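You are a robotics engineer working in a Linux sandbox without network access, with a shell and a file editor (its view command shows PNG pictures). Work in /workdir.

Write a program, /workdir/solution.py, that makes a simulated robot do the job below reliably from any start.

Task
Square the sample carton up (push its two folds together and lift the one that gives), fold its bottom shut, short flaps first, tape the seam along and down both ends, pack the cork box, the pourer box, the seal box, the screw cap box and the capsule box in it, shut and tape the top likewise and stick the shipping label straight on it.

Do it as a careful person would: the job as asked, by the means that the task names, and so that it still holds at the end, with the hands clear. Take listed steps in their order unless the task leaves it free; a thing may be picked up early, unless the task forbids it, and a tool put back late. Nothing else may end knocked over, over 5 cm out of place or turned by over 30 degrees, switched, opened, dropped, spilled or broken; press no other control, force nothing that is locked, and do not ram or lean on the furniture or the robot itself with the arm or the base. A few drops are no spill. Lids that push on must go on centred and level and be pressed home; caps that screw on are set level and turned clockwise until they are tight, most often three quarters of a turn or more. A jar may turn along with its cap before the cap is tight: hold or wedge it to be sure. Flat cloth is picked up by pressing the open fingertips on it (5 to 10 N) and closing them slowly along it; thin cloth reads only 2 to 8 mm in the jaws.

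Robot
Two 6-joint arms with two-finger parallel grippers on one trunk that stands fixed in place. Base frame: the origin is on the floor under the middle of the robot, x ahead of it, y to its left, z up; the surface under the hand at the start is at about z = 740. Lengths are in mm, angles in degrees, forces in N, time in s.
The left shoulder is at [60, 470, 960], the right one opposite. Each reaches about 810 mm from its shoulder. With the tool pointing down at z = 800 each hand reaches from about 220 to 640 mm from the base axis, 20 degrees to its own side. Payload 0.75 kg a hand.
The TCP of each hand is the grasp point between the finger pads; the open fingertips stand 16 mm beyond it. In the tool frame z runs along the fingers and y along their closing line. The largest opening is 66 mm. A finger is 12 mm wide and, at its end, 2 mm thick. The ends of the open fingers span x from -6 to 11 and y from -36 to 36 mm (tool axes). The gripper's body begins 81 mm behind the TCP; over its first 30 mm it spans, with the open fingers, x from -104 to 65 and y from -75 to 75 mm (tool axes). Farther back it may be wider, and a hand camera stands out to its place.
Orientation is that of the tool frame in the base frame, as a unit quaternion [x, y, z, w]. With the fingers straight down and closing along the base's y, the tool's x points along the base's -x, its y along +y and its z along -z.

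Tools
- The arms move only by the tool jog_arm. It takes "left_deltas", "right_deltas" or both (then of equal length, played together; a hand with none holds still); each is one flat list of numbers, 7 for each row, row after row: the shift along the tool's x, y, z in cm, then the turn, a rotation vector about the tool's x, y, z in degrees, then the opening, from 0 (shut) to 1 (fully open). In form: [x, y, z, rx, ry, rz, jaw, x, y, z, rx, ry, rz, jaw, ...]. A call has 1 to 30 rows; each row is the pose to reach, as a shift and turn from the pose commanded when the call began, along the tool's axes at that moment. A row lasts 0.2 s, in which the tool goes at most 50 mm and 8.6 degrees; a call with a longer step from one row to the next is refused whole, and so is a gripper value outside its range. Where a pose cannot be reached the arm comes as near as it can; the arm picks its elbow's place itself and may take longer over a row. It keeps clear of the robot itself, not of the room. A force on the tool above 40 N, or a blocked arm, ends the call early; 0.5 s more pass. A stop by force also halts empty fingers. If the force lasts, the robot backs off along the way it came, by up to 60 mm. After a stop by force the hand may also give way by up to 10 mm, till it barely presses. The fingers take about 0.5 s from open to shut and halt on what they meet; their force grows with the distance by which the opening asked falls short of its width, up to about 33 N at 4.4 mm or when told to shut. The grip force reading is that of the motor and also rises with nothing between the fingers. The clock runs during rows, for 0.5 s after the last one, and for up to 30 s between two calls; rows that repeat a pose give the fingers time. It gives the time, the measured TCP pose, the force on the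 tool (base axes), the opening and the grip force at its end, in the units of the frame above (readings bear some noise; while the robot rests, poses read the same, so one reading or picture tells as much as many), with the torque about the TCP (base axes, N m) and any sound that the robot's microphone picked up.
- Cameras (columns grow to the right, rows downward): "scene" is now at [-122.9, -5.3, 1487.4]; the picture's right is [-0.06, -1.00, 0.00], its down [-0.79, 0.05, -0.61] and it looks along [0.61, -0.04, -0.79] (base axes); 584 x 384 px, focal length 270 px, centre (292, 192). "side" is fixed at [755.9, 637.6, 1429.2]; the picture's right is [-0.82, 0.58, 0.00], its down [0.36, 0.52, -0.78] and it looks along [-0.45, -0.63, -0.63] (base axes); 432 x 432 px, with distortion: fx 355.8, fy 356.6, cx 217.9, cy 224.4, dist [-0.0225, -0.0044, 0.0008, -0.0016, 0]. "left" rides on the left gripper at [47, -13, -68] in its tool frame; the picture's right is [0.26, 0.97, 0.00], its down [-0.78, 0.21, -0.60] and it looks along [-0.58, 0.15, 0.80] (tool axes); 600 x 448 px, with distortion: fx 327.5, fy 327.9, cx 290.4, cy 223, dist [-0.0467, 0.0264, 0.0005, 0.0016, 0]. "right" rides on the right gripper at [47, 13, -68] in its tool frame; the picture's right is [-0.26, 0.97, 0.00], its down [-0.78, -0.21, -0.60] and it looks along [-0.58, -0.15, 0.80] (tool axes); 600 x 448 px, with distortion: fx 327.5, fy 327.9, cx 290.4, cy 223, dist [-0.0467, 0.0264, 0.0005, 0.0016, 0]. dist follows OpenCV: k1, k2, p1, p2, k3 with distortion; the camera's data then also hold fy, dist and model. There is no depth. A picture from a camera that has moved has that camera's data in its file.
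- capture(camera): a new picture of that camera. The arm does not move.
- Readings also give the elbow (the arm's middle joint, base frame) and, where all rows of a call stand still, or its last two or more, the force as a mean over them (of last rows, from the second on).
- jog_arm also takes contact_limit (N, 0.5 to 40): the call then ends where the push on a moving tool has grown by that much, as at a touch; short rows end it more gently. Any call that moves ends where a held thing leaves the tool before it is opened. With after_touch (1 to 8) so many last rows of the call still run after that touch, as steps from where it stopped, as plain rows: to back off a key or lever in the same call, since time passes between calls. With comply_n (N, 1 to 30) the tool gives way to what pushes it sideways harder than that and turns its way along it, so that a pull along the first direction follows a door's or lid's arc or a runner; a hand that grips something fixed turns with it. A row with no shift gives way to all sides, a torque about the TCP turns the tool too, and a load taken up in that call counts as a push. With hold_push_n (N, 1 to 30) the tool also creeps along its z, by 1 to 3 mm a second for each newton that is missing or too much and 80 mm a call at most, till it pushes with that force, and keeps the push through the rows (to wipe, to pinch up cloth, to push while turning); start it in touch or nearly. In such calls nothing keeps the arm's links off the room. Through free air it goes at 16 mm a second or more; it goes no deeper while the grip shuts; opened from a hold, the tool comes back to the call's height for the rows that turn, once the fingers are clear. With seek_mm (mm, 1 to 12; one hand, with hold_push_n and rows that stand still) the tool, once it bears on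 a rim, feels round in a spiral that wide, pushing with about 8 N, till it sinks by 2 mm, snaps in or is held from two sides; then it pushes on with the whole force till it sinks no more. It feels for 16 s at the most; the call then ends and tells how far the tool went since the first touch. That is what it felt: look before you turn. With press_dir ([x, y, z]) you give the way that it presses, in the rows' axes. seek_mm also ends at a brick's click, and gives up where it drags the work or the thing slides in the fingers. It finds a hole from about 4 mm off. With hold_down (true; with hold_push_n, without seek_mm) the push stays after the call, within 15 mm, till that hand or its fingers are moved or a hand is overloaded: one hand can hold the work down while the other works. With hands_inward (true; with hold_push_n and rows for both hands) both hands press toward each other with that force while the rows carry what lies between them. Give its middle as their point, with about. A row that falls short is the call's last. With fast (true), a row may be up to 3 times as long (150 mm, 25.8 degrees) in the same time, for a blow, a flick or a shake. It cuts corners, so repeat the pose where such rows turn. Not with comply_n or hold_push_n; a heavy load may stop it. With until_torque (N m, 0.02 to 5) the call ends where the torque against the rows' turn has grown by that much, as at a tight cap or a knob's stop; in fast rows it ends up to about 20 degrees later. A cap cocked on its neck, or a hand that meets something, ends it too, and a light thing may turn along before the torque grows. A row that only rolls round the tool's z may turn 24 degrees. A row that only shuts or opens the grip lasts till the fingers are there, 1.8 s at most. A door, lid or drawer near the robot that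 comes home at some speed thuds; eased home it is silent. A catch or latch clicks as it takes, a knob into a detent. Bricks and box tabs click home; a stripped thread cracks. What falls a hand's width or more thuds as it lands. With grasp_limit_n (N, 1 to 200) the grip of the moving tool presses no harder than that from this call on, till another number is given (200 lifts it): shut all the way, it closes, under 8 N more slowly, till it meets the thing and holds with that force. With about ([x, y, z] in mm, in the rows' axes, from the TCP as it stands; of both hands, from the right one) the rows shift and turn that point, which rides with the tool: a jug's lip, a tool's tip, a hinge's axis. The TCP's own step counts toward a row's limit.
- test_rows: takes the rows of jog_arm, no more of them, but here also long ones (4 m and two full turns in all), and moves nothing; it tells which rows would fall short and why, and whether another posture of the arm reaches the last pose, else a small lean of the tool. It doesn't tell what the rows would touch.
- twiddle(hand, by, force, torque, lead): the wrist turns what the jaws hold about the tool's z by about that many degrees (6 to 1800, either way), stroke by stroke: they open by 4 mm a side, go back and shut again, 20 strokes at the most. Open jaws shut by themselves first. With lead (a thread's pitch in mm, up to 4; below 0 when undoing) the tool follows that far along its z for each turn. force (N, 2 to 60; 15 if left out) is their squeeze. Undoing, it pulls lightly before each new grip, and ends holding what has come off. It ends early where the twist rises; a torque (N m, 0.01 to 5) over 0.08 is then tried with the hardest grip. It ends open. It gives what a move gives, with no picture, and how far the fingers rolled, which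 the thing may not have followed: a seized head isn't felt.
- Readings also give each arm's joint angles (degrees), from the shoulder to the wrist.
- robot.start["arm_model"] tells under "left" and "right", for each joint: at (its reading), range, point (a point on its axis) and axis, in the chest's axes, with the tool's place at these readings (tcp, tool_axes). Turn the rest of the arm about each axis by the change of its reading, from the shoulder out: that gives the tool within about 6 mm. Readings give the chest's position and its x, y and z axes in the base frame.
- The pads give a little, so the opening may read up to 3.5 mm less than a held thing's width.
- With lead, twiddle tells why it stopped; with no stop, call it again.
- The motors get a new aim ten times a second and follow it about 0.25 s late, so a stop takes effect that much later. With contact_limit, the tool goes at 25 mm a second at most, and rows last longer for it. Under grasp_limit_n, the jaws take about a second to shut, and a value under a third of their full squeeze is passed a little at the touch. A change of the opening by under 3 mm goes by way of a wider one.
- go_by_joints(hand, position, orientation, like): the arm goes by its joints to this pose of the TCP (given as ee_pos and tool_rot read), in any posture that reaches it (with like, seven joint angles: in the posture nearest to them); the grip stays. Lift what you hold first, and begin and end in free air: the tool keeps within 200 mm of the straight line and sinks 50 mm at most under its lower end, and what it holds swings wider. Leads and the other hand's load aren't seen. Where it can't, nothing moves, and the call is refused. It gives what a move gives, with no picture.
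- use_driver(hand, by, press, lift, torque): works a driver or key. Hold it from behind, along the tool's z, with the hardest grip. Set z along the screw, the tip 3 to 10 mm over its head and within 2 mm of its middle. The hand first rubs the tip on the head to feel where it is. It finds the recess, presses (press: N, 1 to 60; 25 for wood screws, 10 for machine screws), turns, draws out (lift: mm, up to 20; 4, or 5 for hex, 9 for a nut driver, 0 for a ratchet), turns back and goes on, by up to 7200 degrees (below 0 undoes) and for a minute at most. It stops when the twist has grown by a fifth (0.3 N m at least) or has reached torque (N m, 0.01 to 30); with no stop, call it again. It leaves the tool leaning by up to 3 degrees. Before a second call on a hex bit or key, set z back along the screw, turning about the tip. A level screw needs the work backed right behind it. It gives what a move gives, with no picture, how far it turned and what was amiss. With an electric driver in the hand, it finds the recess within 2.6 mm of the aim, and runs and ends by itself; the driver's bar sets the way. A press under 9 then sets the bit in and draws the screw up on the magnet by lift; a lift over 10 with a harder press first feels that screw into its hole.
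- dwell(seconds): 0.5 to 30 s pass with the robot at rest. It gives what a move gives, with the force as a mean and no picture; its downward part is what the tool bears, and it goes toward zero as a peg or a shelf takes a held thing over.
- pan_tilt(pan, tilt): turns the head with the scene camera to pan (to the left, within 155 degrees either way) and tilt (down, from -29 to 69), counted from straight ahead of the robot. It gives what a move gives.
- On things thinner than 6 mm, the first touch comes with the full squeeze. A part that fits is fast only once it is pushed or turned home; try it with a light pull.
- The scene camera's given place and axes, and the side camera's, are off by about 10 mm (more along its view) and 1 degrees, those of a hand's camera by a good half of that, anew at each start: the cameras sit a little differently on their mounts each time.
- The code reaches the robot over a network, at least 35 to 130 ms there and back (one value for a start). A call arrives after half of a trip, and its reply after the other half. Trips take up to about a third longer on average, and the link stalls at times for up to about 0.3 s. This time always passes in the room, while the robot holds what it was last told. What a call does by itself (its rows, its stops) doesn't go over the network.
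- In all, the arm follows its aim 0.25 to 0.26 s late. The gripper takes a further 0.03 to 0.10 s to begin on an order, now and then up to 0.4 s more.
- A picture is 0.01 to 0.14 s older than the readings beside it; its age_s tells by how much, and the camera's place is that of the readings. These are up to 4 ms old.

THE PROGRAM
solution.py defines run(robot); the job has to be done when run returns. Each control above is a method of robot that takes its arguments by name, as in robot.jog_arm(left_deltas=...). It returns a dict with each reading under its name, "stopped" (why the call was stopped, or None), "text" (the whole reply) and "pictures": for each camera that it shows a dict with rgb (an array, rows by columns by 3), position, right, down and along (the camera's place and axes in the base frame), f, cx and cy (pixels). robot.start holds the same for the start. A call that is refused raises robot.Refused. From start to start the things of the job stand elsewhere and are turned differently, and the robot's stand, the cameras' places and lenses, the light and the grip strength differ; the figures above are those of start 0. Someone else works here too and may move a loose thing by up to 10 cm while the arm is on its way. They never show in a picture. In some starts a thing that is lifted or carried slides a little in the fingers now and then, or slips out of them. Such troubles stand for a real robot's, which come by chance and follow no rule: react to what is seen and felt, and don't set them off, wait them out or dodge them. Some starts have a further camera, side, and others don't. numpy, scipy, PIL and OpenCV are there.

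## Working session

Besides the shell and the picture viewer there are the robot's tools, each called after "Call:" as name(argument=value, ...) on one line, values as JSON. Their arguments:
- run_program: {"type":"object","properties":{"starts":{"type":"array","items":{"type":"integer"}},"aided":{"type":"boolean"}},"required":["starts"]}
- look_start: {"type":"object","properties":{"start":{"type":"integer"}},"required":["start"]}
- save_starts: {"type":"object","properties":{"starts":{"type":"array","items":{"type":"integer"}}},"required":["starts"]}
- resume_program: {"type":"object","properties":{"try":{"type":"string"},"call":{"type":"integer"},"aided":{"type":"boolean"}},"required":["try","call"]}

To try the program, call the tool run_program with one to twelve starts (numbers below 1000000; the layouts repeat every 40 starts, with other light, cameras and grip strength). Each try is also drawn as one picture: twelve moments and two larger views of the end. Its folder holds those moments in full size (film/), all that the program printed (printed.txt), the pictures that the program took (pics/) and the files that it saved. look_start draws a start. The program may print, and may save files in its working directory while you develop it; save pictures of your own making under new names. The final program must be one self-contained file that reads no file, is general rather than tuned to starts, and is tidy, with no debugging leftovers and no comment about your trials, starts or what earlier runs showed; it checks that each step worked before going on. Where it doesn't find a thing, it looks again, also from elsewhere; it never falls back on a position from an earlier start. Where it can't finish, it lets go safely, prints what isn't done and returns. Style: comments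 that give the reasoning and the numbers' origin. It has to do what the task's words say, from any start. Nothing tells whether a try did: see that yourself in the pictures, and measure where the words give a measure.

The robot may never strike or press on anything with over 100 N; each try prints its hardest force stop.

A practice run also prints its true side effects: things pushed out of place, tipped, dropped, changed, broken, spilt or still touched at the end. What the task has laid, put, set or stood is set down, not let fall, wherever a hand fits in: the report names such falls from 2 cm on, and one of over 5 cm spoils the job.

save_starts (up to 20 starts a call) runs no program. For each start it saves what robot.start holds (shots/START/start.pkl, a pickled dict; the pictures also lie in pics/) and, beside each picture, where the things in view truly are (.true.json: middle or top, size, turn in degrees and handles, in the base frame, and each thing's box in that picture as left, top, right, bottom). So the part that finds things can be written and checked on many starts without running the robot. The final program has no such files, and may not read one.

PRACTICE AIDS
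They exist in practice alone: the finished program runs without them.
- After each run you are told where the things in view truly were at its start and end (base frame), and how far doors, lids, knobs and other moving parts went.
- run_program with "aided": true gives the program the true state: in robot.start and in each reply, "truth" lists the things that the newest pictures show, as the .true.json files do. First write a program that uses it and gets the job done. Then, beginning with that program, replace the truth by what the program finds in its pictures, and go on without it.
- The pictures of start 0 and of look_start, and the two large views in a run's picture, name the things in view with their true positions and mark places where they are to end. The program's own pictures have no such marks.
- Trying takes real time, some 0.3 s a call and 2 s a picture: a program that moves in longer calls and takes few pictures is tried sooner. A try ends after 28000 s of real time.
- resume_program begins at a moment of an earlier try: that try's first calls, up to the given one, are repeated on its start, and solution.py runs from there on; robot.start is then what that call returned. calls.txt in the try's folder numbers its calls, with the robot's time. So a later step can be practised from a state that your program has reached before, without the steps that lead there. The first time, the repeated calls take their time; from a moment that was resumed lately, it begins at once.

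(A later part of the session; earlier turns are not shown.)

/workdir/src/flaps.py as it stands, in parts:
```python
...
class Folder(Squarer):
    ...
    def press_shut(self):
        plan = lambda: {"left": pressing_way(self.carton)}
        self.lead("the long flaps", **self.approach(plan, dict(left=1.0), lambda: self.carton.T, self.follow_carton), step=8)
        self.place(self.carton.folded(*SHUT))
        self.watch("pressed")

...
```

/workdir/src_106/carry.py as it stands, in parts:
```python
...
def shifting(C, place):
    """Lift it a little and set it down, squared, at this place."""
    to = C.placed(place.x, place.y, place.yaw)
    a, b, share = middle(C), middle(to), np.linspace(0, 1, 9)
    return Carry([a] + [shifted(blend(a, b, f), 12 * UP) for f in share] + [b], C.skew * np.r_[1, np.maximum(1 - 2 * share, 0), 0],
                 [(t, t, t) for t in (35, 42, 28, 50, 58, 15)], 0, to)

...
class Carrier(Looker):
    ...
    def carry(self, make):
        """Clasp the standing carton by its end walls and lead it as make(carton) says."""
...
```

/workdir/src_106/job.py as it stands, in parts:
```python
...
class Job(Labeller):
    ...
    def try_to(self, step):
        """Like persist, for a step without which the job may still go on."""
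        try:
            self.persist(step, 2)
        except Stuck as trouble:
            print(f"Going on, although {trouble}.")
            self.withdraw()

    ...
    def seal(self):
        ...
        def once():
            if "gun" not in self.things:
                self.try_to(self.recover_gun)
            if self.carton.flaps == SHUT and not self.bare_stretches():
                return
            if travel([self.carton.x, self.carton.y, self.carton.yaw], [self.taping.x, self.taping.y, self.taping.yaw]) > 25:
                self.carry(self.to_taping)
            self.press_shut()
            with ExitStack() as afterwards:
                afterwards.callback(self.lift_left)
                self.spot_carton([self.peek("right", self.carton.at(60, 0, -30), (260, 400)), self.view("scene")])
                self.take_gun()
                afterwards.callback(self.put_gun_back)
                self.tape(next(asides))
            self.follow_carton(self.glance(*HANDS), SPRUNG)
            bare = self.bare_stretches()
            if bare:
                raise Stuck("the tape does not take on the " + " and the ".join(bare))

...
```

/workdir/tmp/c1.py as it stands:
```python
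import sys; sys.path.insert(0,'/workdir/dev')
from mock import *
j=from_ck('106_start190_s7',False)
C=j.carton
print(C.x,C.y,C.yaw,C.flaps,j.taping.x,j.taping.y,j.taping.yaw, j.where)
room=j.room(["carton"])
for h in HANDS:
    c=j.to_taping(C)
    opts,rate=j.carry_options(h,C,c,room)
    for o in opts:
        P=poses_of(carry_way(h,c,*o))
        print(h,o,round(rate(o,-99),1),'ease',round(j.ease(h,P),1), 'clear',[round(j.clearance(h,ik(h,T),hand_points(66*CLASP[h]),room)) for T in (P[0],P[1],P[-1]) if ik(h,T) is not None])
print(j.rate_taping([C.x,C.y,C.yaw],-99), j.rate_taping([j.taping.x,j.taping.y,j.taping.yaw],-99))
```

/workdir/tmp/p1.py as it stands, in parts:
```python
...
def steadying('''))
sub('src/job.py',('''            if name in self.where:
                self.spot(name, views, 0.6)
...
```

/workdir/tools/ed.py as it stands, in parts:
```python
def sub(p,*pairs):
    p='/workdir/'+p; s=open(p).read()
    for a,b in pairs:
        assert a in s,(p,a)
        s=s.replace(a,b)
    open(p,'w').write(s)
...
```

```bash
cd /workdir && cat src/handle.py
```

```text
from flaps import *

# ---- Taping ----

def grip_on_gun(slant, at=-202, deep=7):
    """The TCP in the gun's frame: across the handle, `at` along it, the fingers at this slant to it."""
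    return pose([at, -34, deep], ry(np.radians(90 - slant)))

def rocked(grip, rock):
    """The same once the gun has rocked by that angle about the fingers' axis."""
    return grip @ pose([0, 0, 0], yawed(-rock))

# The gun is too heavy in front for the jaws alone. It is taken with the fingers slanting forward; lifted, it tips in them until
# the handle's end lies against the hand camera's bracket, at a slant of 35 degrees, and there it sits firmly.
HUNG = np.array([35.5, -202, 7])
GUN_HUNG, GUN_WEIGHT, GUN_MIDDLE = grip_on_gun(*HUNG), 3.0, np.array([-141, -52, 0])
GunGrip = namedtuple("GunGrip", "slant askew")
# The roll, and the roller with the tape that runs to it.
GUN_PARTS = [Part((*CARDBOARD, "red", "yellow"), drum(-103, -61, 53.5, -24.5, 24.5)),
             Part(CARDBOARD, np.vstack([drum(0, 0, ROLLER, -24, 24), corners((-62, -60), (-30, -28), (-24, 24))]))]

def gun_over(C, u, z, lean, v=0):
    """The gun with its roller at (u, v, z) of the carton, on its way toward -u; lean 0 is nose down, above 0 the handle trails."""
    a, b = -cosd(lean) * UP - sind(lean) * C.u, sind(lean) * UP - cosd(lean) * C.u
    return pose(C.at(u, v, z), np.column_stack([a, b, np.cross(a, b)]))

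# face: the outward normal (u, v, z) of the face that the roller is on or near; stops: (u, z, lean, share of the full push).
Stage = namedtuple("Stage", "name face stops")
FAR_END, TOP, NEAR_END = np.array([1, 0, 0]), np.array([0, 0, 1]), np.array([-1, 0, 0])
# The tape takes from about 4.5 N on. On an end wall that push rocks the gun by some 8 degrees; on top the roller
# drags with about 1.5 N.
PUSH, ROCK, DRAG = 6.5, 8.0, 1.5

def tape_way():
    """One strip: up the far end wall, along the seam, down the near wall, where tipping the gun back and pulling cuts it.

    On the walls the gun leans as far as the arm allows, and on top so that the push passes through the grip. On a face the
    roller's middle is 14 mm from the card's. It catches on the carton's edges, so it goes round them through the air."""
    return [Stage("near", FAR_END, [(150, -60, 45, 0)]),
            Stage("near", FAR_END, [(143, -60, 45, 0)]),
            Stage("touch", FAR_END, [(136, -60, 45, 0), (136, -60, 45, 1)]),
            *(Stage("roll", FAR_END, [(136, z, 45, 1)]) for z in (-38, -12)),
            Stage("over", FAR_END, [(136, 2, 45, 0.9), (134, 18, 37, 0.4), (118, 27, 18, 0), (98, 27, -6, 0)]),
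            Stage("near", TOP, [(94, 19, -10, 0)]),
            Stage("roll", TOP, [(92, 14, -10, 0), (90, 14, -10, 1), (65, 14, -10, 1)]),
            *(Stage("roll", TOP, [(u, 14, -10, 1)]) for u in (20, -25, -72, -113)),
            Stage("round", NEAR_END, [(-117, 14, -14, 0), (-126, 22, -32, 0), (-144, 10, -50, 0), (-149, -14, -58, 0)]),
            Stage("near", NEAR_END, [(-142, -18, -58, 0)]),
            Stage("touch", NEAR_END, [(-136, -18, -58, 0), (-136, -18, -58, 1)]),
            *(Stage("roll", NEAR_END, [(-136, z, -58, 1)]) for z in (-45, -72)),
            Stage("cut", NEAR_END, [(-139, -72, -58, 0), (-148, -70, -38, 0), (-200, -60, -33, 0), (-230, -30, -28, 0)])]

def handle_of(x):
    """Where the handle of the gun at x lies."""
    return np.r_[apply(gun_frame(x), [-275, -34, 0])[:2], x[2]]

def over_handle(x, ahead, z, roll, tilt):
    """The jaws across the line of the handle at x, pointing down and by `tilt` toward the gun's nose."""
    return pose(apply(on_table(x), [ahead, 0, z]), aimed(x[2], 90 - tilt, roll))

def steadying(C, u, azimuth, pitch, roll):
    """The left fingertips on a long flap, far enough from the seam for the gun (29 mm to either side) to pass."""
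    return tip_at(C.at(u, 62, CARD / 2), aimed(C.yaw + azimuth, pitch, roll))

class Taper(Folder):
    def gun_way(self, G, grip, pivot=None):
        """The hand over its grip on the gun that lies at G: 60 mm up, down at it, and high enough for the hanging gun."""
        T = swung(G @ grip_on_gun(grip.slant), apply(G, grip_on_gun(grip.slant)[:3, 3] if pivot is None else pivot), UP, grip.askew)
        return [shifted(T, z * UP) for z in (60, 0, 110 + 3 * (grip.slant - 50))]

    def gun_grips(self, G, pivot=None):
        """The grips, and their rating. Where the gun points straight away from the shoulder, the forearm would have to roll past
        its stop; then the hand comes a little askew. Near the shoulder or the platform it comes more steeply."""
        def rate(grip, floor):
            way = self.gun_way(G, grip, pivot)
            if self.ease("right", way) < -40:
                return -50
            postures = [ik("right", T) - self.offset["right"] for T in way]
            return min(*map(margin, postures), self.guard_gap("right", fk("right", postures[1]), hand_points(53)),
                       (np.linalg.norm(wrist("right", way[1])) - 190) / 2)

        return [GunGrip(slant, askew) for slant in (50, 56, 62, 68) for askew in (0, 4, -4, 8, -8, 12, -12)], rate

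    def gun_grip(self, G, pivot=None):
        return self.choose("reach the tape gun", *self.gun_grips(G, pivot), 4)

    def take_gun(self):
        """Hold it lightly at first, so that it tips into its seat as it rises, and only then with full force."""
        h, frame = "right", lambda: gun_frame(self.where["gun"])
        if "gun" not in self.things:
            raise Stuck("the tape gun does not lie ready")
        plan = lambda: {h: self.gun_way(frame(), self.gun_grip(frame()))}
        self.approach(plan, {h: 0.8}, frame, lambda views: self.follow("gun", h, views))
        way = plan()[h]
        self.go(h, way[0])
        self.lead("the way to the gun", right=way[:2], step=12)
        self.grip(right=0.0, hold=5, opts=dict(grasp_limit_n=13))
        del self.things["gun"]
        self.hang_gun(HUNG)
        self.lead("the gun", right=way[2], step=10)
        self.grip(right=0.0, hold=3, opts=dict(grasp_limit_n=200))
        self.check_gun()

    def check_gun(self):
        """The handle is 22 mm thick, and pries the jaws a little wider under load."""
        if not 17 < self.opening("right") < 30:
            raise Stuck("the tape gun is not in the jaws")

    def sight_gun(self, slide):
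        """The tape has to lie within about 10 mm of the seam, and the gun may slide in the jaws (by about `slide` mm). The left
        camera looks along the seam at the roller and the roll, which tells how it sits. Returns whether they were seen."""
        view, T = self.view("left").behind([apply(B, cuboid(np.add(size, 3))) for B, size in self.carton.blocks()]), self.tcp("right")
        shape = lambda x: moved(T @ inv(rocked(grip_on_gun(*x[:3]), x[3])), GUN_PARTS)
        fit = refine([view], shape, [*self.hung, 0], np.array([4, slide, 3, 3.0]), (30, 12, 4, 2))
        self.note("gun in hand", fit.x.round(1), fit.support * 100)
        if fit.support > 0.35:
            self.hang_gun(fit.x[:3])
        return fit.support > 0.35

    def put_gun_back(self):
        """The way of taking it, backward: its nose lands first and the table takes the weight over."""
        h, grip = "right", self.gun_grip(gun_frame(self.gun_home), GUN_MIDDLE)
        _, T, high = self.gun_way(gun_frame(self.gun_home), grip, GUN_MIDDLE)
        self.check_gun()
        if self.push[h].any() or self.clearance(h, self.goal[h], self.shape(h), self.room()) < 10:
            self.move(right=[Stop(push=FREE), shifted(self.want(h), 15 * np.sign((self.want(h)[:3, 3] - self.carton.T[:3, 3]) @ self.carton.u) * self.carton.u + 70 * UP)], step=10)
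        self.go(h, shifted(high, -10 * UP), pace=0.8)
        self.lead("the table", right=shifted(T, 45 * UP), step=14)
        self.load[h] = (GUN_WEIGHT / 2, self.load[h][1])
        self.move(right=shifted(T, UP), step=8, hold=1)
        self.held[h], self.load[h], self.point[h] = np.zeros((0, 3)), None, FINGERTIP
        self.grip(right=0.7)
        self.lead("the gun", right=shifted(T, 60 * UP), step=15)
        G = T @ inv(grip_on_gun(grip.slant))
        self.put("gun", [*G[:2, 3], heading(G[:3, 0])])
        self.follow("gun", h, self.glance(h))

    def hub_shows(self):
        """Whether the gun whose handle was found lies on its steel plate, which would else hide most of the roll's red hub."""
        H = on_table(self.where["gun handle"])
        views = [self.peek("right", apply(H, [150, 0, 40]), (240, 400), [0.65 * UP]), self.view("scene")]
        self.where["gun"] = np.r_[apply(H, [275, -34, 0])[:2], heading(H[:3, 0])]
        if self.spot("gun", views, 0.6) is None:
            return False
        hub = apply(on_table(self.where["gun"]), np.vstack([drum(-103, 61, radius, 54, 54) for radius in (12, 26)]))
        kinds = np.concatenate([view.kinds_at(hub) for view in views])
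        self.note("hub", np.mean(kinds[kinds > 0] == KINDS.index("red")), None)
        return np.count_nonzero(kinds == KINDS.index("red")) > 0.75 * np.count_nonzero(kinds)

    def relay_gun(self, flip):
        """Held by the very end of its handle, the gun swings freely in the jaws. It is lifted till it hangs straight down and
        laid down in its place, nose first; if the hand rolls half round meanwhile, it comes to lie on its other side."""
        h, room, chosen = "right", self.room(["gun handle"]), {}
        lifting = lambda roll, tilt: [over_handle(self.where["gun handle"], 0, z, roll, t) for z, t in ((115, tilt), (27, tilt), (180, tilt / 2), (340, 0))]

        def laying(roll, ahead, high, low):
            # The hand goes back in an arc about the nose, until the gun is flat enough for its nose to slide forward.
            arc = ((150, 340, 0), (205, 315, high), (150, 285, high), (80, 255, high), (30, 205, (high + low) / 2), (0, 145, low), (0, 30, low), (0, 115, low))
            return [over_handle(handle_of(self.gun_home), ahead + d, z, roll + 180 * flip, tilt) for d, z, tilt in arc]

        def plan():
            rate = lambda way, floor: self.rate(h, way, hand_points(66), room, floor)
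            ups = {roll: best_of([lifting(roll, tilt) for tilt in (0, 20, -20, 35)], rate, 8) for roll in (0, 180)}
            downs = {roll: best_of([laying(roll, *style) for style in product((0, -50, 40, -100), (25, 40), (0, 15, -15))], rate, 8) for roll in (0, 180)}
            roll = self.choose("lay the tape gun back", (0, 180), lambda roll, floor: min(ups[roll][0], downs[roll][0]), 8)
            chosen["down"] = downs[roll][1]
            return {h: ups[roll][1]}

        up = self.approach(plan, {h: 1.0}, lambda: on_table(self.where["gun handle"]), lambda views: self.follow("gun handle", h, views))[h]
        self.lead("the way to the gun", right=up[:2], step=12)
        self.grip(right=0.0, hold=5, opts=dict(grasp_limit_n=20))
        self.check_gun()
        del self.things["gun handle"]
        self.load[h] = (GUN_WEIGHT, np.zeros(3))
        self.lead("the gun", right=up[2:], step=12)
        self.held[h] = lattice((-40, 40), (-85, 85), (30, 285), step=45)
        self.go(h, chosen["down"][0], pace=0.5)
        self.held[h] = np.zeros((0, 3))
        self.lead("the gun", right=chosen["down"][1:3], step=12, deg=4)
        self.load[h] = (GUN_WEIGHT / 2, np.zeros(3))
        self.lead("the gun", right=chosen["down"][3:-1], step=10, deg=4)
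        self.load[h] = None
        self.grip(right=1.0, opts=dict(grasp_limit_n=200))
        self.lead("the gun", right=chosen["down"][-1], step=15)
        self.put("gun handle", [*self.want(h)[:2, 3], self.gun_home[2]])

    def recover_gun(self):
        """Find the gun after it has slipped out of the jaws, and see that it lies as it has to for taking."""
        for _ in range(4):
            self.park()
            self.where.pop("gun handle", None)
            if self.spot("gun handle", [self.view("scene")], 0.6) is None:
                self.put("gun handle", handle_of(self.gun_home))
                self.seek("gun handle", "right")
            right_side_up = self.hub_shows()
            if right_side_up and best_of(*self.gun_grips(gun_frame(self.where["gun"])), 4)[0] > 0:
                del self.things["gun handle"]
                return
            self.things.pop("gun", None)
            self.relay_gun(flip=not right_side_up)
        raise Stuck("the tape gun does not come to lie on its plate")

    def hang_gun(self, x):
        """From now on the right hand's pushes act at the roller."""
        self.hung, g = x, grip_on_gun(*x)
        self.gun, self.held["right"] = g, apply(inv(g), skin(GUN, 30))
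        self.load["right"], self.point["right"] = (GUN_WEIGHT, apply(inv(g), [-110, -50, 0])), inv(g)[:3, 3]

    def pried(self):
        return self.opening("right") - self.handle_width

    def roll(self, face, stops):
        """Lead the roller through these stops; returns its lag behind the last, in the carton's axes. The pads are narrow, so
        on a wall the push rocks the gun about the fingers' axis, and the wrist rolls against that. The jaws tell by how much:
        4 degrees within the pads' give, and 2.9 more for each mm that they are pried apart. Its slant grows by a fifth of that."""
        C, R, (u, z, _, share) = self.carton, self.carton.T[:3, :3], stops[-1]
        hold = lambda share: rocked(grip_on_gun(*self.hung + [abs(face[0]) * share * self.rock / 5, 0, 0]), -face[0] * share * self.rock)
        push, v = -R @ (PUSH * face + [DRAG * face[2], 0, 0]), self.lanes[face[0]]
        self.lead("the tape", step=8, deg=5, right=[Stop(shifted(gun_over(C, *stop[:3], v), R @ self.bias) @ hold(stop[3]), stop[3] * push) for stop in stops],
                  left=[Stop(push=0.5 * PUSH * max(face[0], 0) * stop[3] * C.u - 10 * UP) for stop in stops])
        self.rock = np.clip(4 + 2.9 * self.pried(), 5, 17) if share * face[0] else ROCK
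        if u > -30 and z > 0:
            self.sight_gun(0.3)
        return [u, v, z] - apply(inv(C.T), (self.tcp("right") @ inv(hold(share)))[:3, 3])

    def run_stage(self, stage):
        """The loaded arm strays by a centimetre or more, so most of each stage's error goes into the next one's aim (`bias`).
        Toward the card it is the other way round: the push is as planned when the aim lies where the roller really is.
        A pressed roller is brought only slowly toward +v, since that drags the handle off the bracket."""
        stops, pressed = stage.stops, stage.stops[-1][3]
        held = np.abs(stage.face) * pressed
        for _ in range(4):
            lag = self.roll(stage.face, stops)
            self.watch(f"{stage.name} {stops[-1][0]} {stops[-1][1]} lag {lag.round()} bias {self.bias.round()}")
            slack, stops = (lag + self.bias) * held, stops[-1:]
            if stage.name == "over" and (self.pried() > 1.4 or lag[0] < -9):
                # It is still held at the carton's edge and has to go higher.
                self.bias = self.bias + [-5, 0, 10]
                continue
            if np.linalg.norm(lag) > 30 and stage.name != "cut":
                break
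            self.bias = self.bias + np.minimum(0.8 * lag, [30, 3 if pressed else 30, 30]) * (1 - held) - np.clip(slack, -8, 8)
            if stage.name != "touch" or np.linalg.norm(slack) < 3.5 or self.pried() > 3.5:
                return
        if stage.name != "touch":
            raise Stuck("the tape gun's roller is caught")

    def steady(self):
        """Once the tape holds the flaps, the left hand makes way for the gun and keeps the carton down from the side."""
        C, h = self.carton, "left"
        self.lead("the flap", left=[Stop(push=FREE), Stop(shifted(self.want(h), 25 * UP), jaw=0.0)], step=14)
        way = lambda o: [shifted(steadying(C, *o), z * UP) for z in (25, 3)]
        options = sorted(((-70, az, pitch, roll) for az in (-60, -50, -70) for pitch in (35, 45) for roll in (0, 180)),
                         key=lambda o: gap(way(o)[0], self.want(h))[1] > 120)
        above, on = way(self.choose("steady the carton", options, lambda o, floor: self.ease(h, way(o))))
        self.go(h, above)
        self.lead("the flap", left=[on, Stop(push=-10 * UP)], step=12)

    def tape(self, aside=0):
        """The gun can only slip in its seat toward -v, and on the walls no camera sees that; so there it aims a little toward +v."""
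        self.lanes = {1: 3 + aside, 0: 0, -1: 6 + aside}
        self.go("right", gun_over(self.carton, 125, 45, 20) @ self.gun, pace=0.8)
        if not self.sight_gun(6):
            raise Stuck("the tape gun hangs askew")
        self.lead("the tape gun", right=[gun_over(self.carton, *stop) @ self.gun for stop in ((165, 20, 35), (165, -45, 45))], step=20)
        self.bias, self.rock, self.handle_width = np.zeros(3), ROCK, self.opening("right")
        for stage in tape_way():
            if stage.stops[0][0] == -72:
                self.steady()
            self.run_stage(stage)

    def bare_stretches(self):
        """Look at the seam and both end walls; returns the names of those that show bare card where the tape belongs. The
        tape is 0.1 to 0.25 redder (log red/green) than the card beside it. On an end wall it must reach 40 mm down."""
        C, across = self.carton, np.r_[-8:9:4, -62:-44:4, 46:63:4]
        self.grip(left=1.0, right=1.0, hold=0)
        views = [self.peek(h, C.at(90 * SIDE[h], 0, -20), (250, 400), (SIDE[h] * C.u, UP)) for h in HANDS] + [self.view("scene")]
        self.follow_carton(views, SPRUNG)
        C, bare = self.carton, []
        faces = {"seam": (UP, [(u, CARD / 2) for u in range(-110, 111, 10)]),
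                 **{h + " end": (SIDE[h] * C.u, [(SIDE[h] * (LENGTH + CARD) / 2, z) for z in range(-12, -70, -7)]) for h in HANDS}}
        for name, (normal, stations) in faces.items():
            P, excess = np.array([[C.at(u, v, z) for v in across] for u, z in stations]), np.full(len(stations), -1.0)
            for view in views:
                col, row, inside = view.pixels(P)
                seen, redness = inside & (view.kind[row, col] > 0), view.redness[row, col]
                if unit(view.T[:3, 3] - P.mean((0, 1))) @ normal > 0.25:
                    for k in np.flatnonzero(seen[:, :5].all(1) & (seen[:, 5:].sum(1) > 4)):
                        excess[k] = max(excess[k], np.median(redness[k, :5]) - np.median(redness[k, 5:][seen[k, 5:]]))
            self.note("tape " + name, (100 * excess).astype(int).tolist(), None)
            if np.count_nonzero(np.abs(excess[:5 if "end" in name else None]) < 0.04) > 1:
                bare.append(name)
        return bare
```

```bash
cd /workdir && python - <<'E'
import sys; sys.path.insert(0,'tools')
from ed import sub
sub('src/carry.py',("for t in (35, 42, 28, 50, 58, 15)]","for t in (35, 42, 28, 50, 58, 15, 66, 73)]"))
sub('src/job.py',("                self.carry(self.to_taping)\n            self.press_shut()","                self.try_to(lambda: self.carry(self.to_taping))\n            self.press_shut()"))
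E
export OMP_NUM_THREADS=1; python tmp/c1.py 2>&1 | grep "66, 66\|73, 73"; f(){ sed -n "/===== $2/,/trouble/p" runs/$1/log.txt | sed 's/array//g; s/  */ /g; s/\[ /[/g' | grep -v " true \|carton \[" | sed -E 's/lF\[[^]]*\]//; s/th [0-9.]* //' | cut -c1-190; }; f 106_start127 8; f 106_start133 4
```

```text
left (0, (66, 66, 66)) 1.1 ease 11.2 clear [4, 19, 15]
left (180, (66, 66, 66)) -2.1 ease 13.8 clear [1, 8, 8]
left (0, (73, 73, 73)) -3.0 ease -3.0 clear [11, 28, 20]
left (180, (73, 73, 73)) -0.2 ease -0.2 clear [8, 25, 17]
right (0, (66, 66, 66)) 13.1 ease 27.1 clear [49, 49, 49]
right (180, (66, 66, 66)) 6.6 ease 26.4 clear [36, 49, 49]
right (0, (73, 73, 73)) 10.1 ease 30.6 clear [50, 50, 50]
right (180, (73, 73, 73)) 4.5 ease 30.0 clear [49, 50, 50]
624 ===== 8 seal t 959.9 cpu 72
624 v261 carry the carton (0, (58, 58, 58)) 14.0
624 v261 carry the carton (0, (58, 58, 58)) 16.7
635 watch carrying [-3,-4,8] rF[-4.7,5.5,-2.3][1,-1,4] c[399, -202, 792] yaw -43.0 tilt 0.1 [87, 87, 50, 0]
637 watch carrying [-5,-5,7] rF[-4.5,6.2,-2.7][2,-1,5] c[383, -191, 792] yaw -49.7 tilt 0.0 [87, 87, 50, 49]
639 watch carrying [-5,-6,11] rF[-4.1,6.6,-2.9][2,-2,5] c[383, -191, 792] yaw -49.8 tilt 0.0 [87, 87, 50, 0]
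641 watch carrying [1,2,0] rF[-0.7,-0.5,-1.5][2,2,4] c[383, -191, 792] yaw -49.8 tilt 0.0 [87, 87, 0, 49]
652 watch pressed [3,4,2] rF[-1.3,-0.6,-1.1][4,2,4] c[383, -191, 792] yaw -49.8 tilt 0.1 [90, 90, 90, 90]
655 v276 reach the tape gun GunGrip(slant=50, askew=0) 10.1
662 v278 spot gun [637. -640. -4.] 87.5
662 v278 reach the tape gun GunGrip(slant=50, askew=0) 10.9
670 v279 gun in hand [38.3 -206.2 11.1 -1.3] 57.8
673 watch near 150 -60 lag [1. 1. -1.] bias [0. 0. 0.] [3,4,2] rF[0.5,0.3,-0.4][-2,0,1] c[383, -191, 792] yaw -49.8 tilt 0.1 [90, 0, 90, 90] roller [138, 1, -61] op 22.0
675 watch near 143 -60 lag [-1. 1. 0.] bias [1. 1. -1.] [3,4,2] rF[0.4,0.6,-0.5][-1,-1,0] c[383, -191, 792] yaw -49.8 tilt 0.1 [90, 0, 90, 90] roller [134, 4, -62] op 22.0
676 REPLY None ['heard: rip']
677 watch touch 136 -60 lag [-6. 3. 6.] bias [-0. 2. -0.] [3,4,2] rF[-3.8,6.3,-0.6][-1,-4,-1] c[383, -191, 792] yaw -49.8 tilt 0.1 [90, 0, 90, 90] roller [134, 8, -73] op 24.1
678 force {'left': [-5.6, 9.7, 26.1]}
679 watch touch 136 -60 lag [-7. 1. -1.] bias [6. 4. 4.] [3,4,2] rF[-3.1,5.8,-0.5][-4,-2,-1] c[383, -191, 792] yaw -49.8 tilt 0.1 [90, 0, 90, 90] roller [134, 9, -67] op 24.5
680 force {'left': [-5.6, 10.5, 26.3]}
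680 REPLY None ['heard: rip, snap, rip']
681 watch roll 136 -38 lag [-6. 3. -0.] bias [7. 5. 3.] [3,4,2] rF[-2.4,6.5,-0.4][-7,-5,-3] c[383, -191, 792] yaw -49.8 tilt 0.1 [90, 0, 90, 90] roller [135, 7, -44] op 24.5
682 REPLY None ['heard: rip']
683 watch roll 136 -12 lag [-6. 1. -1.] bias [6. 7. 3.] [3,4,2] rF[-2.3,6.7,-0.6][-7,-5,-2] c[383, -191, 792] yaw -49.8 tilt 0.1 [90, 0, 90, 90] roller [134, 7, -17] op 24.5
684 REPLY None ['heard: rip']
686 v286 gun in hand [38.2 -206.3 13.1 -1.2] 49.5
687 watch over 98 27 lag [-6. -6. -2.] bias [6. 8. 3.] [3,4,2] rF[-0.2,-0.1,0.3][0,0,-1] c[383, -191, 792] yaw -49.9 tilt 0.2 [90, 0, 90, 90] roller [102, 6, 21] op 22.0
689 v288 gun in hand [37.6 -206.3 14.6 0.1] 49.5
690 watch near 94 19 lag [-1. -6. -3.] bias [1. 3. 1.] [3,4,2] rF[-0.1,-0.1,-0.6][2,1,2] c[383, -191, 792] yaw -49.8 tilt 0.1 [90, 0, 90, 90] roller [94, 2, 14] op 22.0
691 REPLY None ['heard: rip']
692 v290 gun in hand [37.6 -206.3 16.3 -0.4] 65.5
693 watch roll 65 14 lag [-4. 2. -7.] bias [0. -2. -2.] [3,4,2] rF[0.8,2.8,-11.1][4,-2,8] c[383, -191, 792] yaw -49.8 tilt 0.1 [90, 0, 90, 90] roller [81, -7, 14] op 22.3
694 REPLY None ['heard: rip, rip']
695 v292 gun in hand [37.9 -206.3 16.7 -1.1] 58.2
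696 watch roll 20 14 lag [-2. 1. -6.] bias [-3. -0. 6.] [3,4,2] rF[-2.5,1.0,-5.2][5,-4,-1] c[383, -191, 792] yaw -49.8 tilt 0.1 [90, 0, 90, 90] roller [34, -7, 14] op 22.3
697 REPLY None ['heard: rip']
698 v294 gun in hand [39.8 -206.3 17.1 -2.9] 56.6
699 watch roll -25 14 lag [-1. 6. -5.] bias [-5. 0. 6.] [3,4,2] rF[-2.3,1.1,-5.1][4,-4,-1] c[383, -191, 792] yaw -49.8 tilt 0.1 [90, 0, 90, 90] roller [-9, -9, 13] op 22.7
700 v295 steady the carton (-70, -60, 35, 0) 13.4
702 force {'left': [8.7, -7.2, 28.6]}
703 force {'left': [9.5, -8.2, 29.3]}
703 REPLY None ['heard: rip']
704 watch roll -72 14 lag [-1. -5. -3.] bias [-6. 3. 5.] [0,-2,5] rF[-2.8,0.8,-4.7][6,-4,-2] c[383, -191, 792] yaw -49.9 tilt 0.2 [90, 90, 90, 90] roller [-53, -7, 13] op 23.0
705 force {'left': [7.3, -7.0, 28.1]}
705 REPLY None ['heard: rip']
706 watch roll -113 14 lag [7. -3. -3.] bias [-7. -0. 3.] [0,-2,5] rF[-2.3,-0.0,-5.1][2,2,0] c[383, -191, 792] yaw -49.8 tilt 0.2 [90, 90, 90, 90] roller [-103, -17, 14] op 23.0
707 force {'left': [4.0, -4.1, 29.5]}
708 force {'left': [4.8, -4.4, 28.0]}
709 watch round -149 -14 lag [-0. -0. -5.] bias [-1. -3. 3.] [0,-2,5] rF[-0.7,-0.3,-0.2][3,1,2] c[383, -191, 792] yaw -49.8 tilt 0.2 [90, 90, 90, 90] roller [-154, -21, -19] op 22.0
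710 force {'left': [4.6, -3.7, 28.5]}
711 watch near -142 -18 lag [1. 0. -1.] bias [-1. -3. -1.] [0,-2,5] rF[-0.3,-0.5,-0.5][2,2,3] c[383, -191, 792] yaw -49.8 tilt 0.2 [90, 90, 90, 90] roller [-149, -20, -26] op 22.0
712 force {'left': [4.0, -3.5, 27.9]}
713 watch touch -136 -18 lag [-5. 3. 2.] bias [-0. -3. -2.] [0,-2,5] rF[3.3,-3.5,-0.5][5,-7,5] c[383, -191, 792] yaw -49.8 tilt 0.2 [90, 90, 90, 90] roller [-141, -45, -28] op 24.1
714 force {'left': [3.1, -3.7, 28.5]}
715 watch touch -136 -18 lag [-4. -0. 4.] bias [5. -0. -1.] [0,-2,5] rF[3.7,-4.1,-0.5][3,-4,4] c[383, -191, 792] yaw -49.8 tilt 0.2 [90, 90, 90, 90] roller [-143, -49, -28] op 25.2
716 force {'left': [4.3, -3.0, 28.8]}
717 watch roll -136 -45 lag [-6. 2. 1.] bias [4. -0. 2.] [0,-2,5] rF[3.6,-3.4,-0.3][3,-7,3] c[383, -191, 792] yaw -49.9 tilt 0.2 [90, 90, 90, 90] roller [-145, -65, -50] op 26.3
718 force {'left': [3.5, -2.9, 29.0]}
718 REPLY None ['heard: snap']
719 watch roll -136 -72 lag [-9. 1. -1.] bias [6. 1. 3.] [0,-2,5] rF[4.1,-3.6,0.2][0,-6,-1] c[383, -191, 792] yaw -49.9 tilt 0.2 [90, 90, 90, 90] roller [-146, -70, -75] op 27.4
720 force {'left': [2.2, -1.5, 29.5]}
721 watch cut -230 -30 lag [-9. -1. -2.] bias [9. 2. 2.] [0,-2,5] rF[0.2,0.1,-0.1][-1,0,0] c[383, -191, 792] yaw -49.9 tilt 0.2 [90, 90, 90, 90] roller [-242, 9, -43] op 22.7
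721 v304 reach the tape gun GunGrip(slant=50, askew=0) 11.4
722 force {'left': [1.3, -0.6, 28.8]}
723 force {'left': [1.0, -0.7, 28.7]}
724 force {'left': [0.8, -1.7, 29.1]}
725 force {'left': [1.0, -0.6, 28.2]}
726 force {'left': [1.8, -1.1, 29.2]}
727 force {'left': [1.1, -1.4, 29.4]}
729 v306 spot gun [642. -637. -4.] 88.0
739 v312 tape seam [0, 0, 0, 18, 22, 22, 21, 22, 21, 22, 21, 20, 22, 22, 23, 23, 22, 24, 23, 23, 22, 22, 23] None
739 v312 tape left end [0, 0, 0, 1, 3, 16, 18, 18, 18] None
739 v312 tape right end [14, 13, 13, 13, 13, 14, 14, 15, 16] None
739 v312 trouble the tape does not take on the seam and the left end None
302 ===== 4 seal t 505.5 cpu 40
307 force {'left': [-0.5, -4.1, 29.1]}
308 watch pressed [1,1,1] rF[-0.1,1.9,-2.4][2,-4,5] c[387, -195, 876] yaw -48.9 tilt 0.1 [90, 90, 90, 90]
309 force {'left': [0.0, -6.1, 30.1]}
311 v128 reach the tape gun GunGrip(slant=50, askew=0) 6.7
312 force {'left': [0.5, -2.7, 28.6]}
313 force {'left': [0.2, -2.8, 28.0]}
316 force {'left': [-1.2, -2.3, 28.0]}
318 v130 spot gun [730. -639. -2.] 93.6
318 v130 reach the tape gun GunGrip(slant=50, askew=0) 6.8
320 force {'left': [-0.7, -2.0, 28.3]}
325 v131 gun in hand [40.6 -206.2 14.5 -1.3] 55.6
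328 watch near 150 -60 lag [4. -1. -1.] bias [0. 0. 0.] [0,1,1] rF[0.3,-1.1,0.5][-2,4,1] c[387, -195, 876] yaw -48.9 tilt 0.1 [90, 90, 90, 90] roller [147, 13, -61] op 21.9
330 watch near 143 -60 lag [0. -1. 1.] bias [3. -1. -0.] [0,1,1] rF[0.1,-1.2,0.7][-1,3,0] c[387, -195, 876] yaw -48.9 tilt 0.1 [90, 90, 90, 90] roller [142, 12, -61] op 21.9
332 watch touch 136 -60 lag [2. 3. 1.] bias [3. -1. 0.] [0,0,1] rF[-3.0,3.8,0.2][-5,4,1] c[387, -195, 876] yaw -48.9 tilt 0.1 [90, 90, 90, 90] roller [136, 14, -65] op 23.5
334 watch touch 136 -60 lag [2. 2. 1.] bias [-2. 1. 0.] [0,0,1] rF[-3.4,5.7,-0.6][-3,-1,1] c[387, -195, 876] yaw -48.9 tilt 0.1 [90, 90, 90, 90] roller [137, 16, -67] op 23.8
335 REPLY None ['heard: rip']
336 watch roll 136 -38 lag [2. 5. 4.] bias [-2. 3. 1.] [0,0,1] rF[-2.4,5.8,-0.1][-6,-2,-2] c[387, -195, 876] yaw -48.9 tilt 0.1 [90, 90, 90, 90] roller [136, 13, -47] op 24.3
337 REPLY None ['heard: rip']
338 watch roll 136 -12 lag [1. 2. 1.] bias [-2. 6. 5.] [0,1,1] rF[-2.4,6.3,0.0][-6,-5,-4] c[387, -195, 876] yaw -48.9 tilt 0.1 [90, 90, 90, 90] roller [136, 17, -17] op 24.6
339 REPLY None ['heard: rip']
341 v138 gun in hand [39. -206.2 16.4 -1.5] 47.5
342 watch over 98 27 lag [3. -14. -5.] bias [-1. 8. 6.] [0,0,1] rF[-0.7,-0.8,0.6][1,3,0] c[387, -195, 876] yaw -48.9 tilt 0.1 [90, 90, 90, 90] roller [100, 26, 29] op 21.9
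344 v140 gun in hand [38.3 -206.2 18.7 -1.3] 46.5
345 watch near 94 19 lag [-1. 0. -1.] bias [1. -4. 1.] [0,0,1] rF[-1.1,-0.7,0.8][2,2,0] c[387, -195, 876] yaw -48.9 tilt 0.1 [90, 90, 90, 90] roller [98, 9, 18] op 21.9
346 REPLY None ['heard: rip, rip']
347 v142 gun in hand [38.7 -206.2 18.9 -1.5] 51.9
348 watch roll 65 14 lag [0. 6. -1.] bias [0. -3. 0.] [0,0,1] rF[-0.4,1.4,-7.1][-1,0,1] c[387, -195, 876] yaw -48.9 tilt 0.1 [90, 90, 90, 90] roller [72, 3, 13] op 21.9
349 REPLY None ['heard: rip']
350 v144 gun in hand [38.8 -206.2 21.1 -0.9] 52.3
351 watch roll 20 14 lag [-2. 5. -1.] bias [1. -0. 1.] [1,0,1] rF[-0.6,1.7,-6.7][0,-3,-1] c[387, -195, 876] yaw -48.9 tilt 0.1 [90, 90, 90, 90] roller [34, 1, 14] op 22.1
352 REPLY None ['heard: rip']
353 v146 gun in hand [43.1 -206.2 22.6 -4.4] 58.8
354 watch roll -25 14 lag [1. 16. 1.] bias [-1. 3. 1.] [0,0,1] rF[-1.4,0.9,-4.6][-1,-1,-4] c[387, -195, 876] yaw -48.9 tilt 0.1 [90, 90, 90, 90] roller [-3, -9, 13] op 22.7
355 v147 steady the carton (-70, -50, 35, 0) 21.8
358 REPLY None ['heard: snap']
359 watch roll -72 14 lag [12. 4. 18.] bias [-0. 6. -1.] [-2,-1,4] rF[-0.1,0.0,-0.6][-15,2,-17] c[384, -198, 876] yaw -48.9 tilt 0.1 [90, 90, 90, 90] roller [-89, -67, 17] op 21.9
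361 watch roll -113 14 lag [2. -0. 24.] bias [9. 9. -9.] [-2,-1,4] rF[-0.2,-0.2,-1.3][-14,3,-15] c[384, -198, 876] yaw -48.9 tilt 0.1 [90, 90, 90, 90] roller [-122, -76, 18] op 21.9
364 watch round -149 -14 lag [-10. -12. 16.] bias [11. 9. -17.] [-2,-1,4] rF[-0.7,-0.8,-0.0][2,3,1] c[384, -198, 876] yaw -48.9 tilt 0.1 [90, 90, 90, 90] roller [-150, -13, -35] op 22.1
366 watch near -142 -18 lag [-3. -1. 3.] bias [3. -1. -4.] [-2,-1,4] rF[-0.3,-0.4,-0.2][1,1,1] c[384, -198, 876] yaw -48.9 tilt 0.1 [90, 90, 90, 90] roller [-150, -25, -26] op 22.1
368 watch touch -136 -18 lag [-9. 3. -3.] bias [1. -2. -2.] [-2,-1,4] rF[3.1,-2.8,-1.0][7,-9,9] c[384, -198, 876] yaw -48.9 tilt 0.1 [90, 90, 90, 90] roller [-141, -53, -10] op 24.0
370 watch touch -136 -18 lag [-14. -1. 3.] bias [9. 0. -4.] [-2,-1,4] rF[2.8,-3.0,-0.8][7,-8,9] c[384, -198, 876] yaw -48.9 tilt 0.1 [90, 90, 90, 90] roller [-144, -66, -14] op 25.1
372 watch touch -136 -18 lag [-13. -2. 3.] bias [14. -0. -2.] [-2,-1,4] rF[3.3,-4.1,-0.9][5,-4,7] c[384, -198, 876] yaw -48.9 tilt 0.1 [90, 90, 90, 90] roller [-144, -68, -13] op 26.7
374 watch roll -136 -45 lag [-18. 1. -8.] bias [13. -2. 1.] [-2,-1,4] rF[4.6,-4.1,-1.5][3,-4,8] c[384, -198, 876] yaw -48.9 tilt 0.1 [90, 90, 90, 90] roller [-144, -78, -29] op 27.3
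376 watch roll -136 -72 lag [-19. 2. 1.] bias [18. -1. -6.] [-2,-1,4] rF[5.8,-4.4,-1.6][-1,-2,5] c[384, -198, 876] yaw -48.9 tilt 0.1 [90, 90, 90, 90] roller [-143, -79, -66] op 27.5
378 watch cut -230 -30 lag [-17. -1. 5.] bias [19. 1. -5.] [-3,-1,4] rF[0.2,-0.3,-0.3][-1,2,1] c[384, -198, 876] yaw -48.8 tilt 0.2 [90, 90, 90, 90] roller [-239, -26, -38] op 23.0
378 v157 reach the tape gun GunGrip(slant=50, askew=0) 7.0
386 v159 spot gun [734. -650. -5.] 90.9
396 v165 tape seam [0, 0, 0, 0, 0, 0, 0, 0, 0, 0, 0, 9, 20, 20, 20, 21, 21, 22, 23, 23, 22, 22, 21] None
396 v165 tape left end [0, 0, 0, 0, 0, 0, 0, 0, 0] None
396 v165 tape right end [14, 14, 15, 15, 15, 15, 15, 5, 0] None
396 v165 trouble the tape does not take on the seam and the left end None
```

```bash
cd /workdir && python - <<'E'
import glob,re
for d in sorted(glob.glob('runs/106_*')+glob.glob('runs/099_*')+glob.glob('runs/098_*')):
    out=[];cur=[]
    for l in open(d+'/log.txt'):
        if 'gun in hand' in l:
            x=[float(v) for v in re.search(r'\[(.*)\]',l).group(1).split()]; cur.append(x)
        if 'tape right end' in l or ('trouble' in l and cur):
            if cur: out.append('s%.0f a%.0f d%.0f>%.0f'%(cur[0][0],cur[0][1],cur[0][2],cur[-1][2])); cur=[]
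        if 'trouble' in l and ('tape' in l or 'held' in l): out.append('X')
    print(d[5:],' | '.join(out))
E
```

```text
098_start68 s38 a-209 d9>9 | s42 a-204 d10>13
098_start69 s38 a-204 d10>8 | s40 a-197 d9>12
098_start71 s40 a-206 d15>19 | s38 a-208 d12>18 | s41 a-205 d13>17
098_start72 s34 a-206 d6>6 | s33 a-205 d3>10
098_start74 s39 a-204 d8>8 | s39 a-203 d7>8
098_start75 
098_start76 
098_start77 s39 a-203 d8>10 | s35 a-212 d11>13
098_start78 s38 a-208 d10>7 | s39 a-209 d11>8
098_start79 s37 a-204 d12>13 | s44 a-205 d15>18
099_start102 s39 a-204 d10>9 | s38 a-200 d9>7
099_start111 s41 a-205 d13>16 | s37 a-208 d14>14
099_start112 
099_start116 s40 a-206 d11>11 | s39 a-207 d11>13
099_start150 s36 a-202 d11>14 | s35 a-206 d10>16
099_start75 s34 a-207 d7>5 | s36 a-205 d9>8
099_start76 s40 a-203 d10>12 | s40 a-204 d11>12
099_start83 s41 a-206 d6>8 | s41 a-208 d7>9
099_start95 s37 a-207 d5>6 | s36 a-208 d7>8
099_start99 s40 a-209 d12>16 | X | s42 a-210 d12>13 | X | s41 a-205 d9>15 | X | X
106_start121 s38 a-204 d9>8 | s42 a-201 d11>13
106_start124 s36 a-207 d9>11 | s41 a-204 d11>14
106_start127 s40 a-205 d12>14 | s38 a-206 d11>17 | X | s41 a-200 d10>15
106_start133 s41 a-206 d14>23 | X | s37 a-204 d13>14 | s35 a-205 d12>15
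106_start135 s37 a-210 d8>12 | s38 a-208 d9>13
106_start139 s36 a-210 d10>14 | s40 a-206 d10>12
106_start147 s39 a-206 d11>10 | X | s39 a-207 d12>15
106_start151 s31 a-206 d12>14 | s34 a-203 d12>14
106_start152 s34 a-208 d9>8 | s34 a-211 d9>12
106_start190 s34 a-209 d10>11
```

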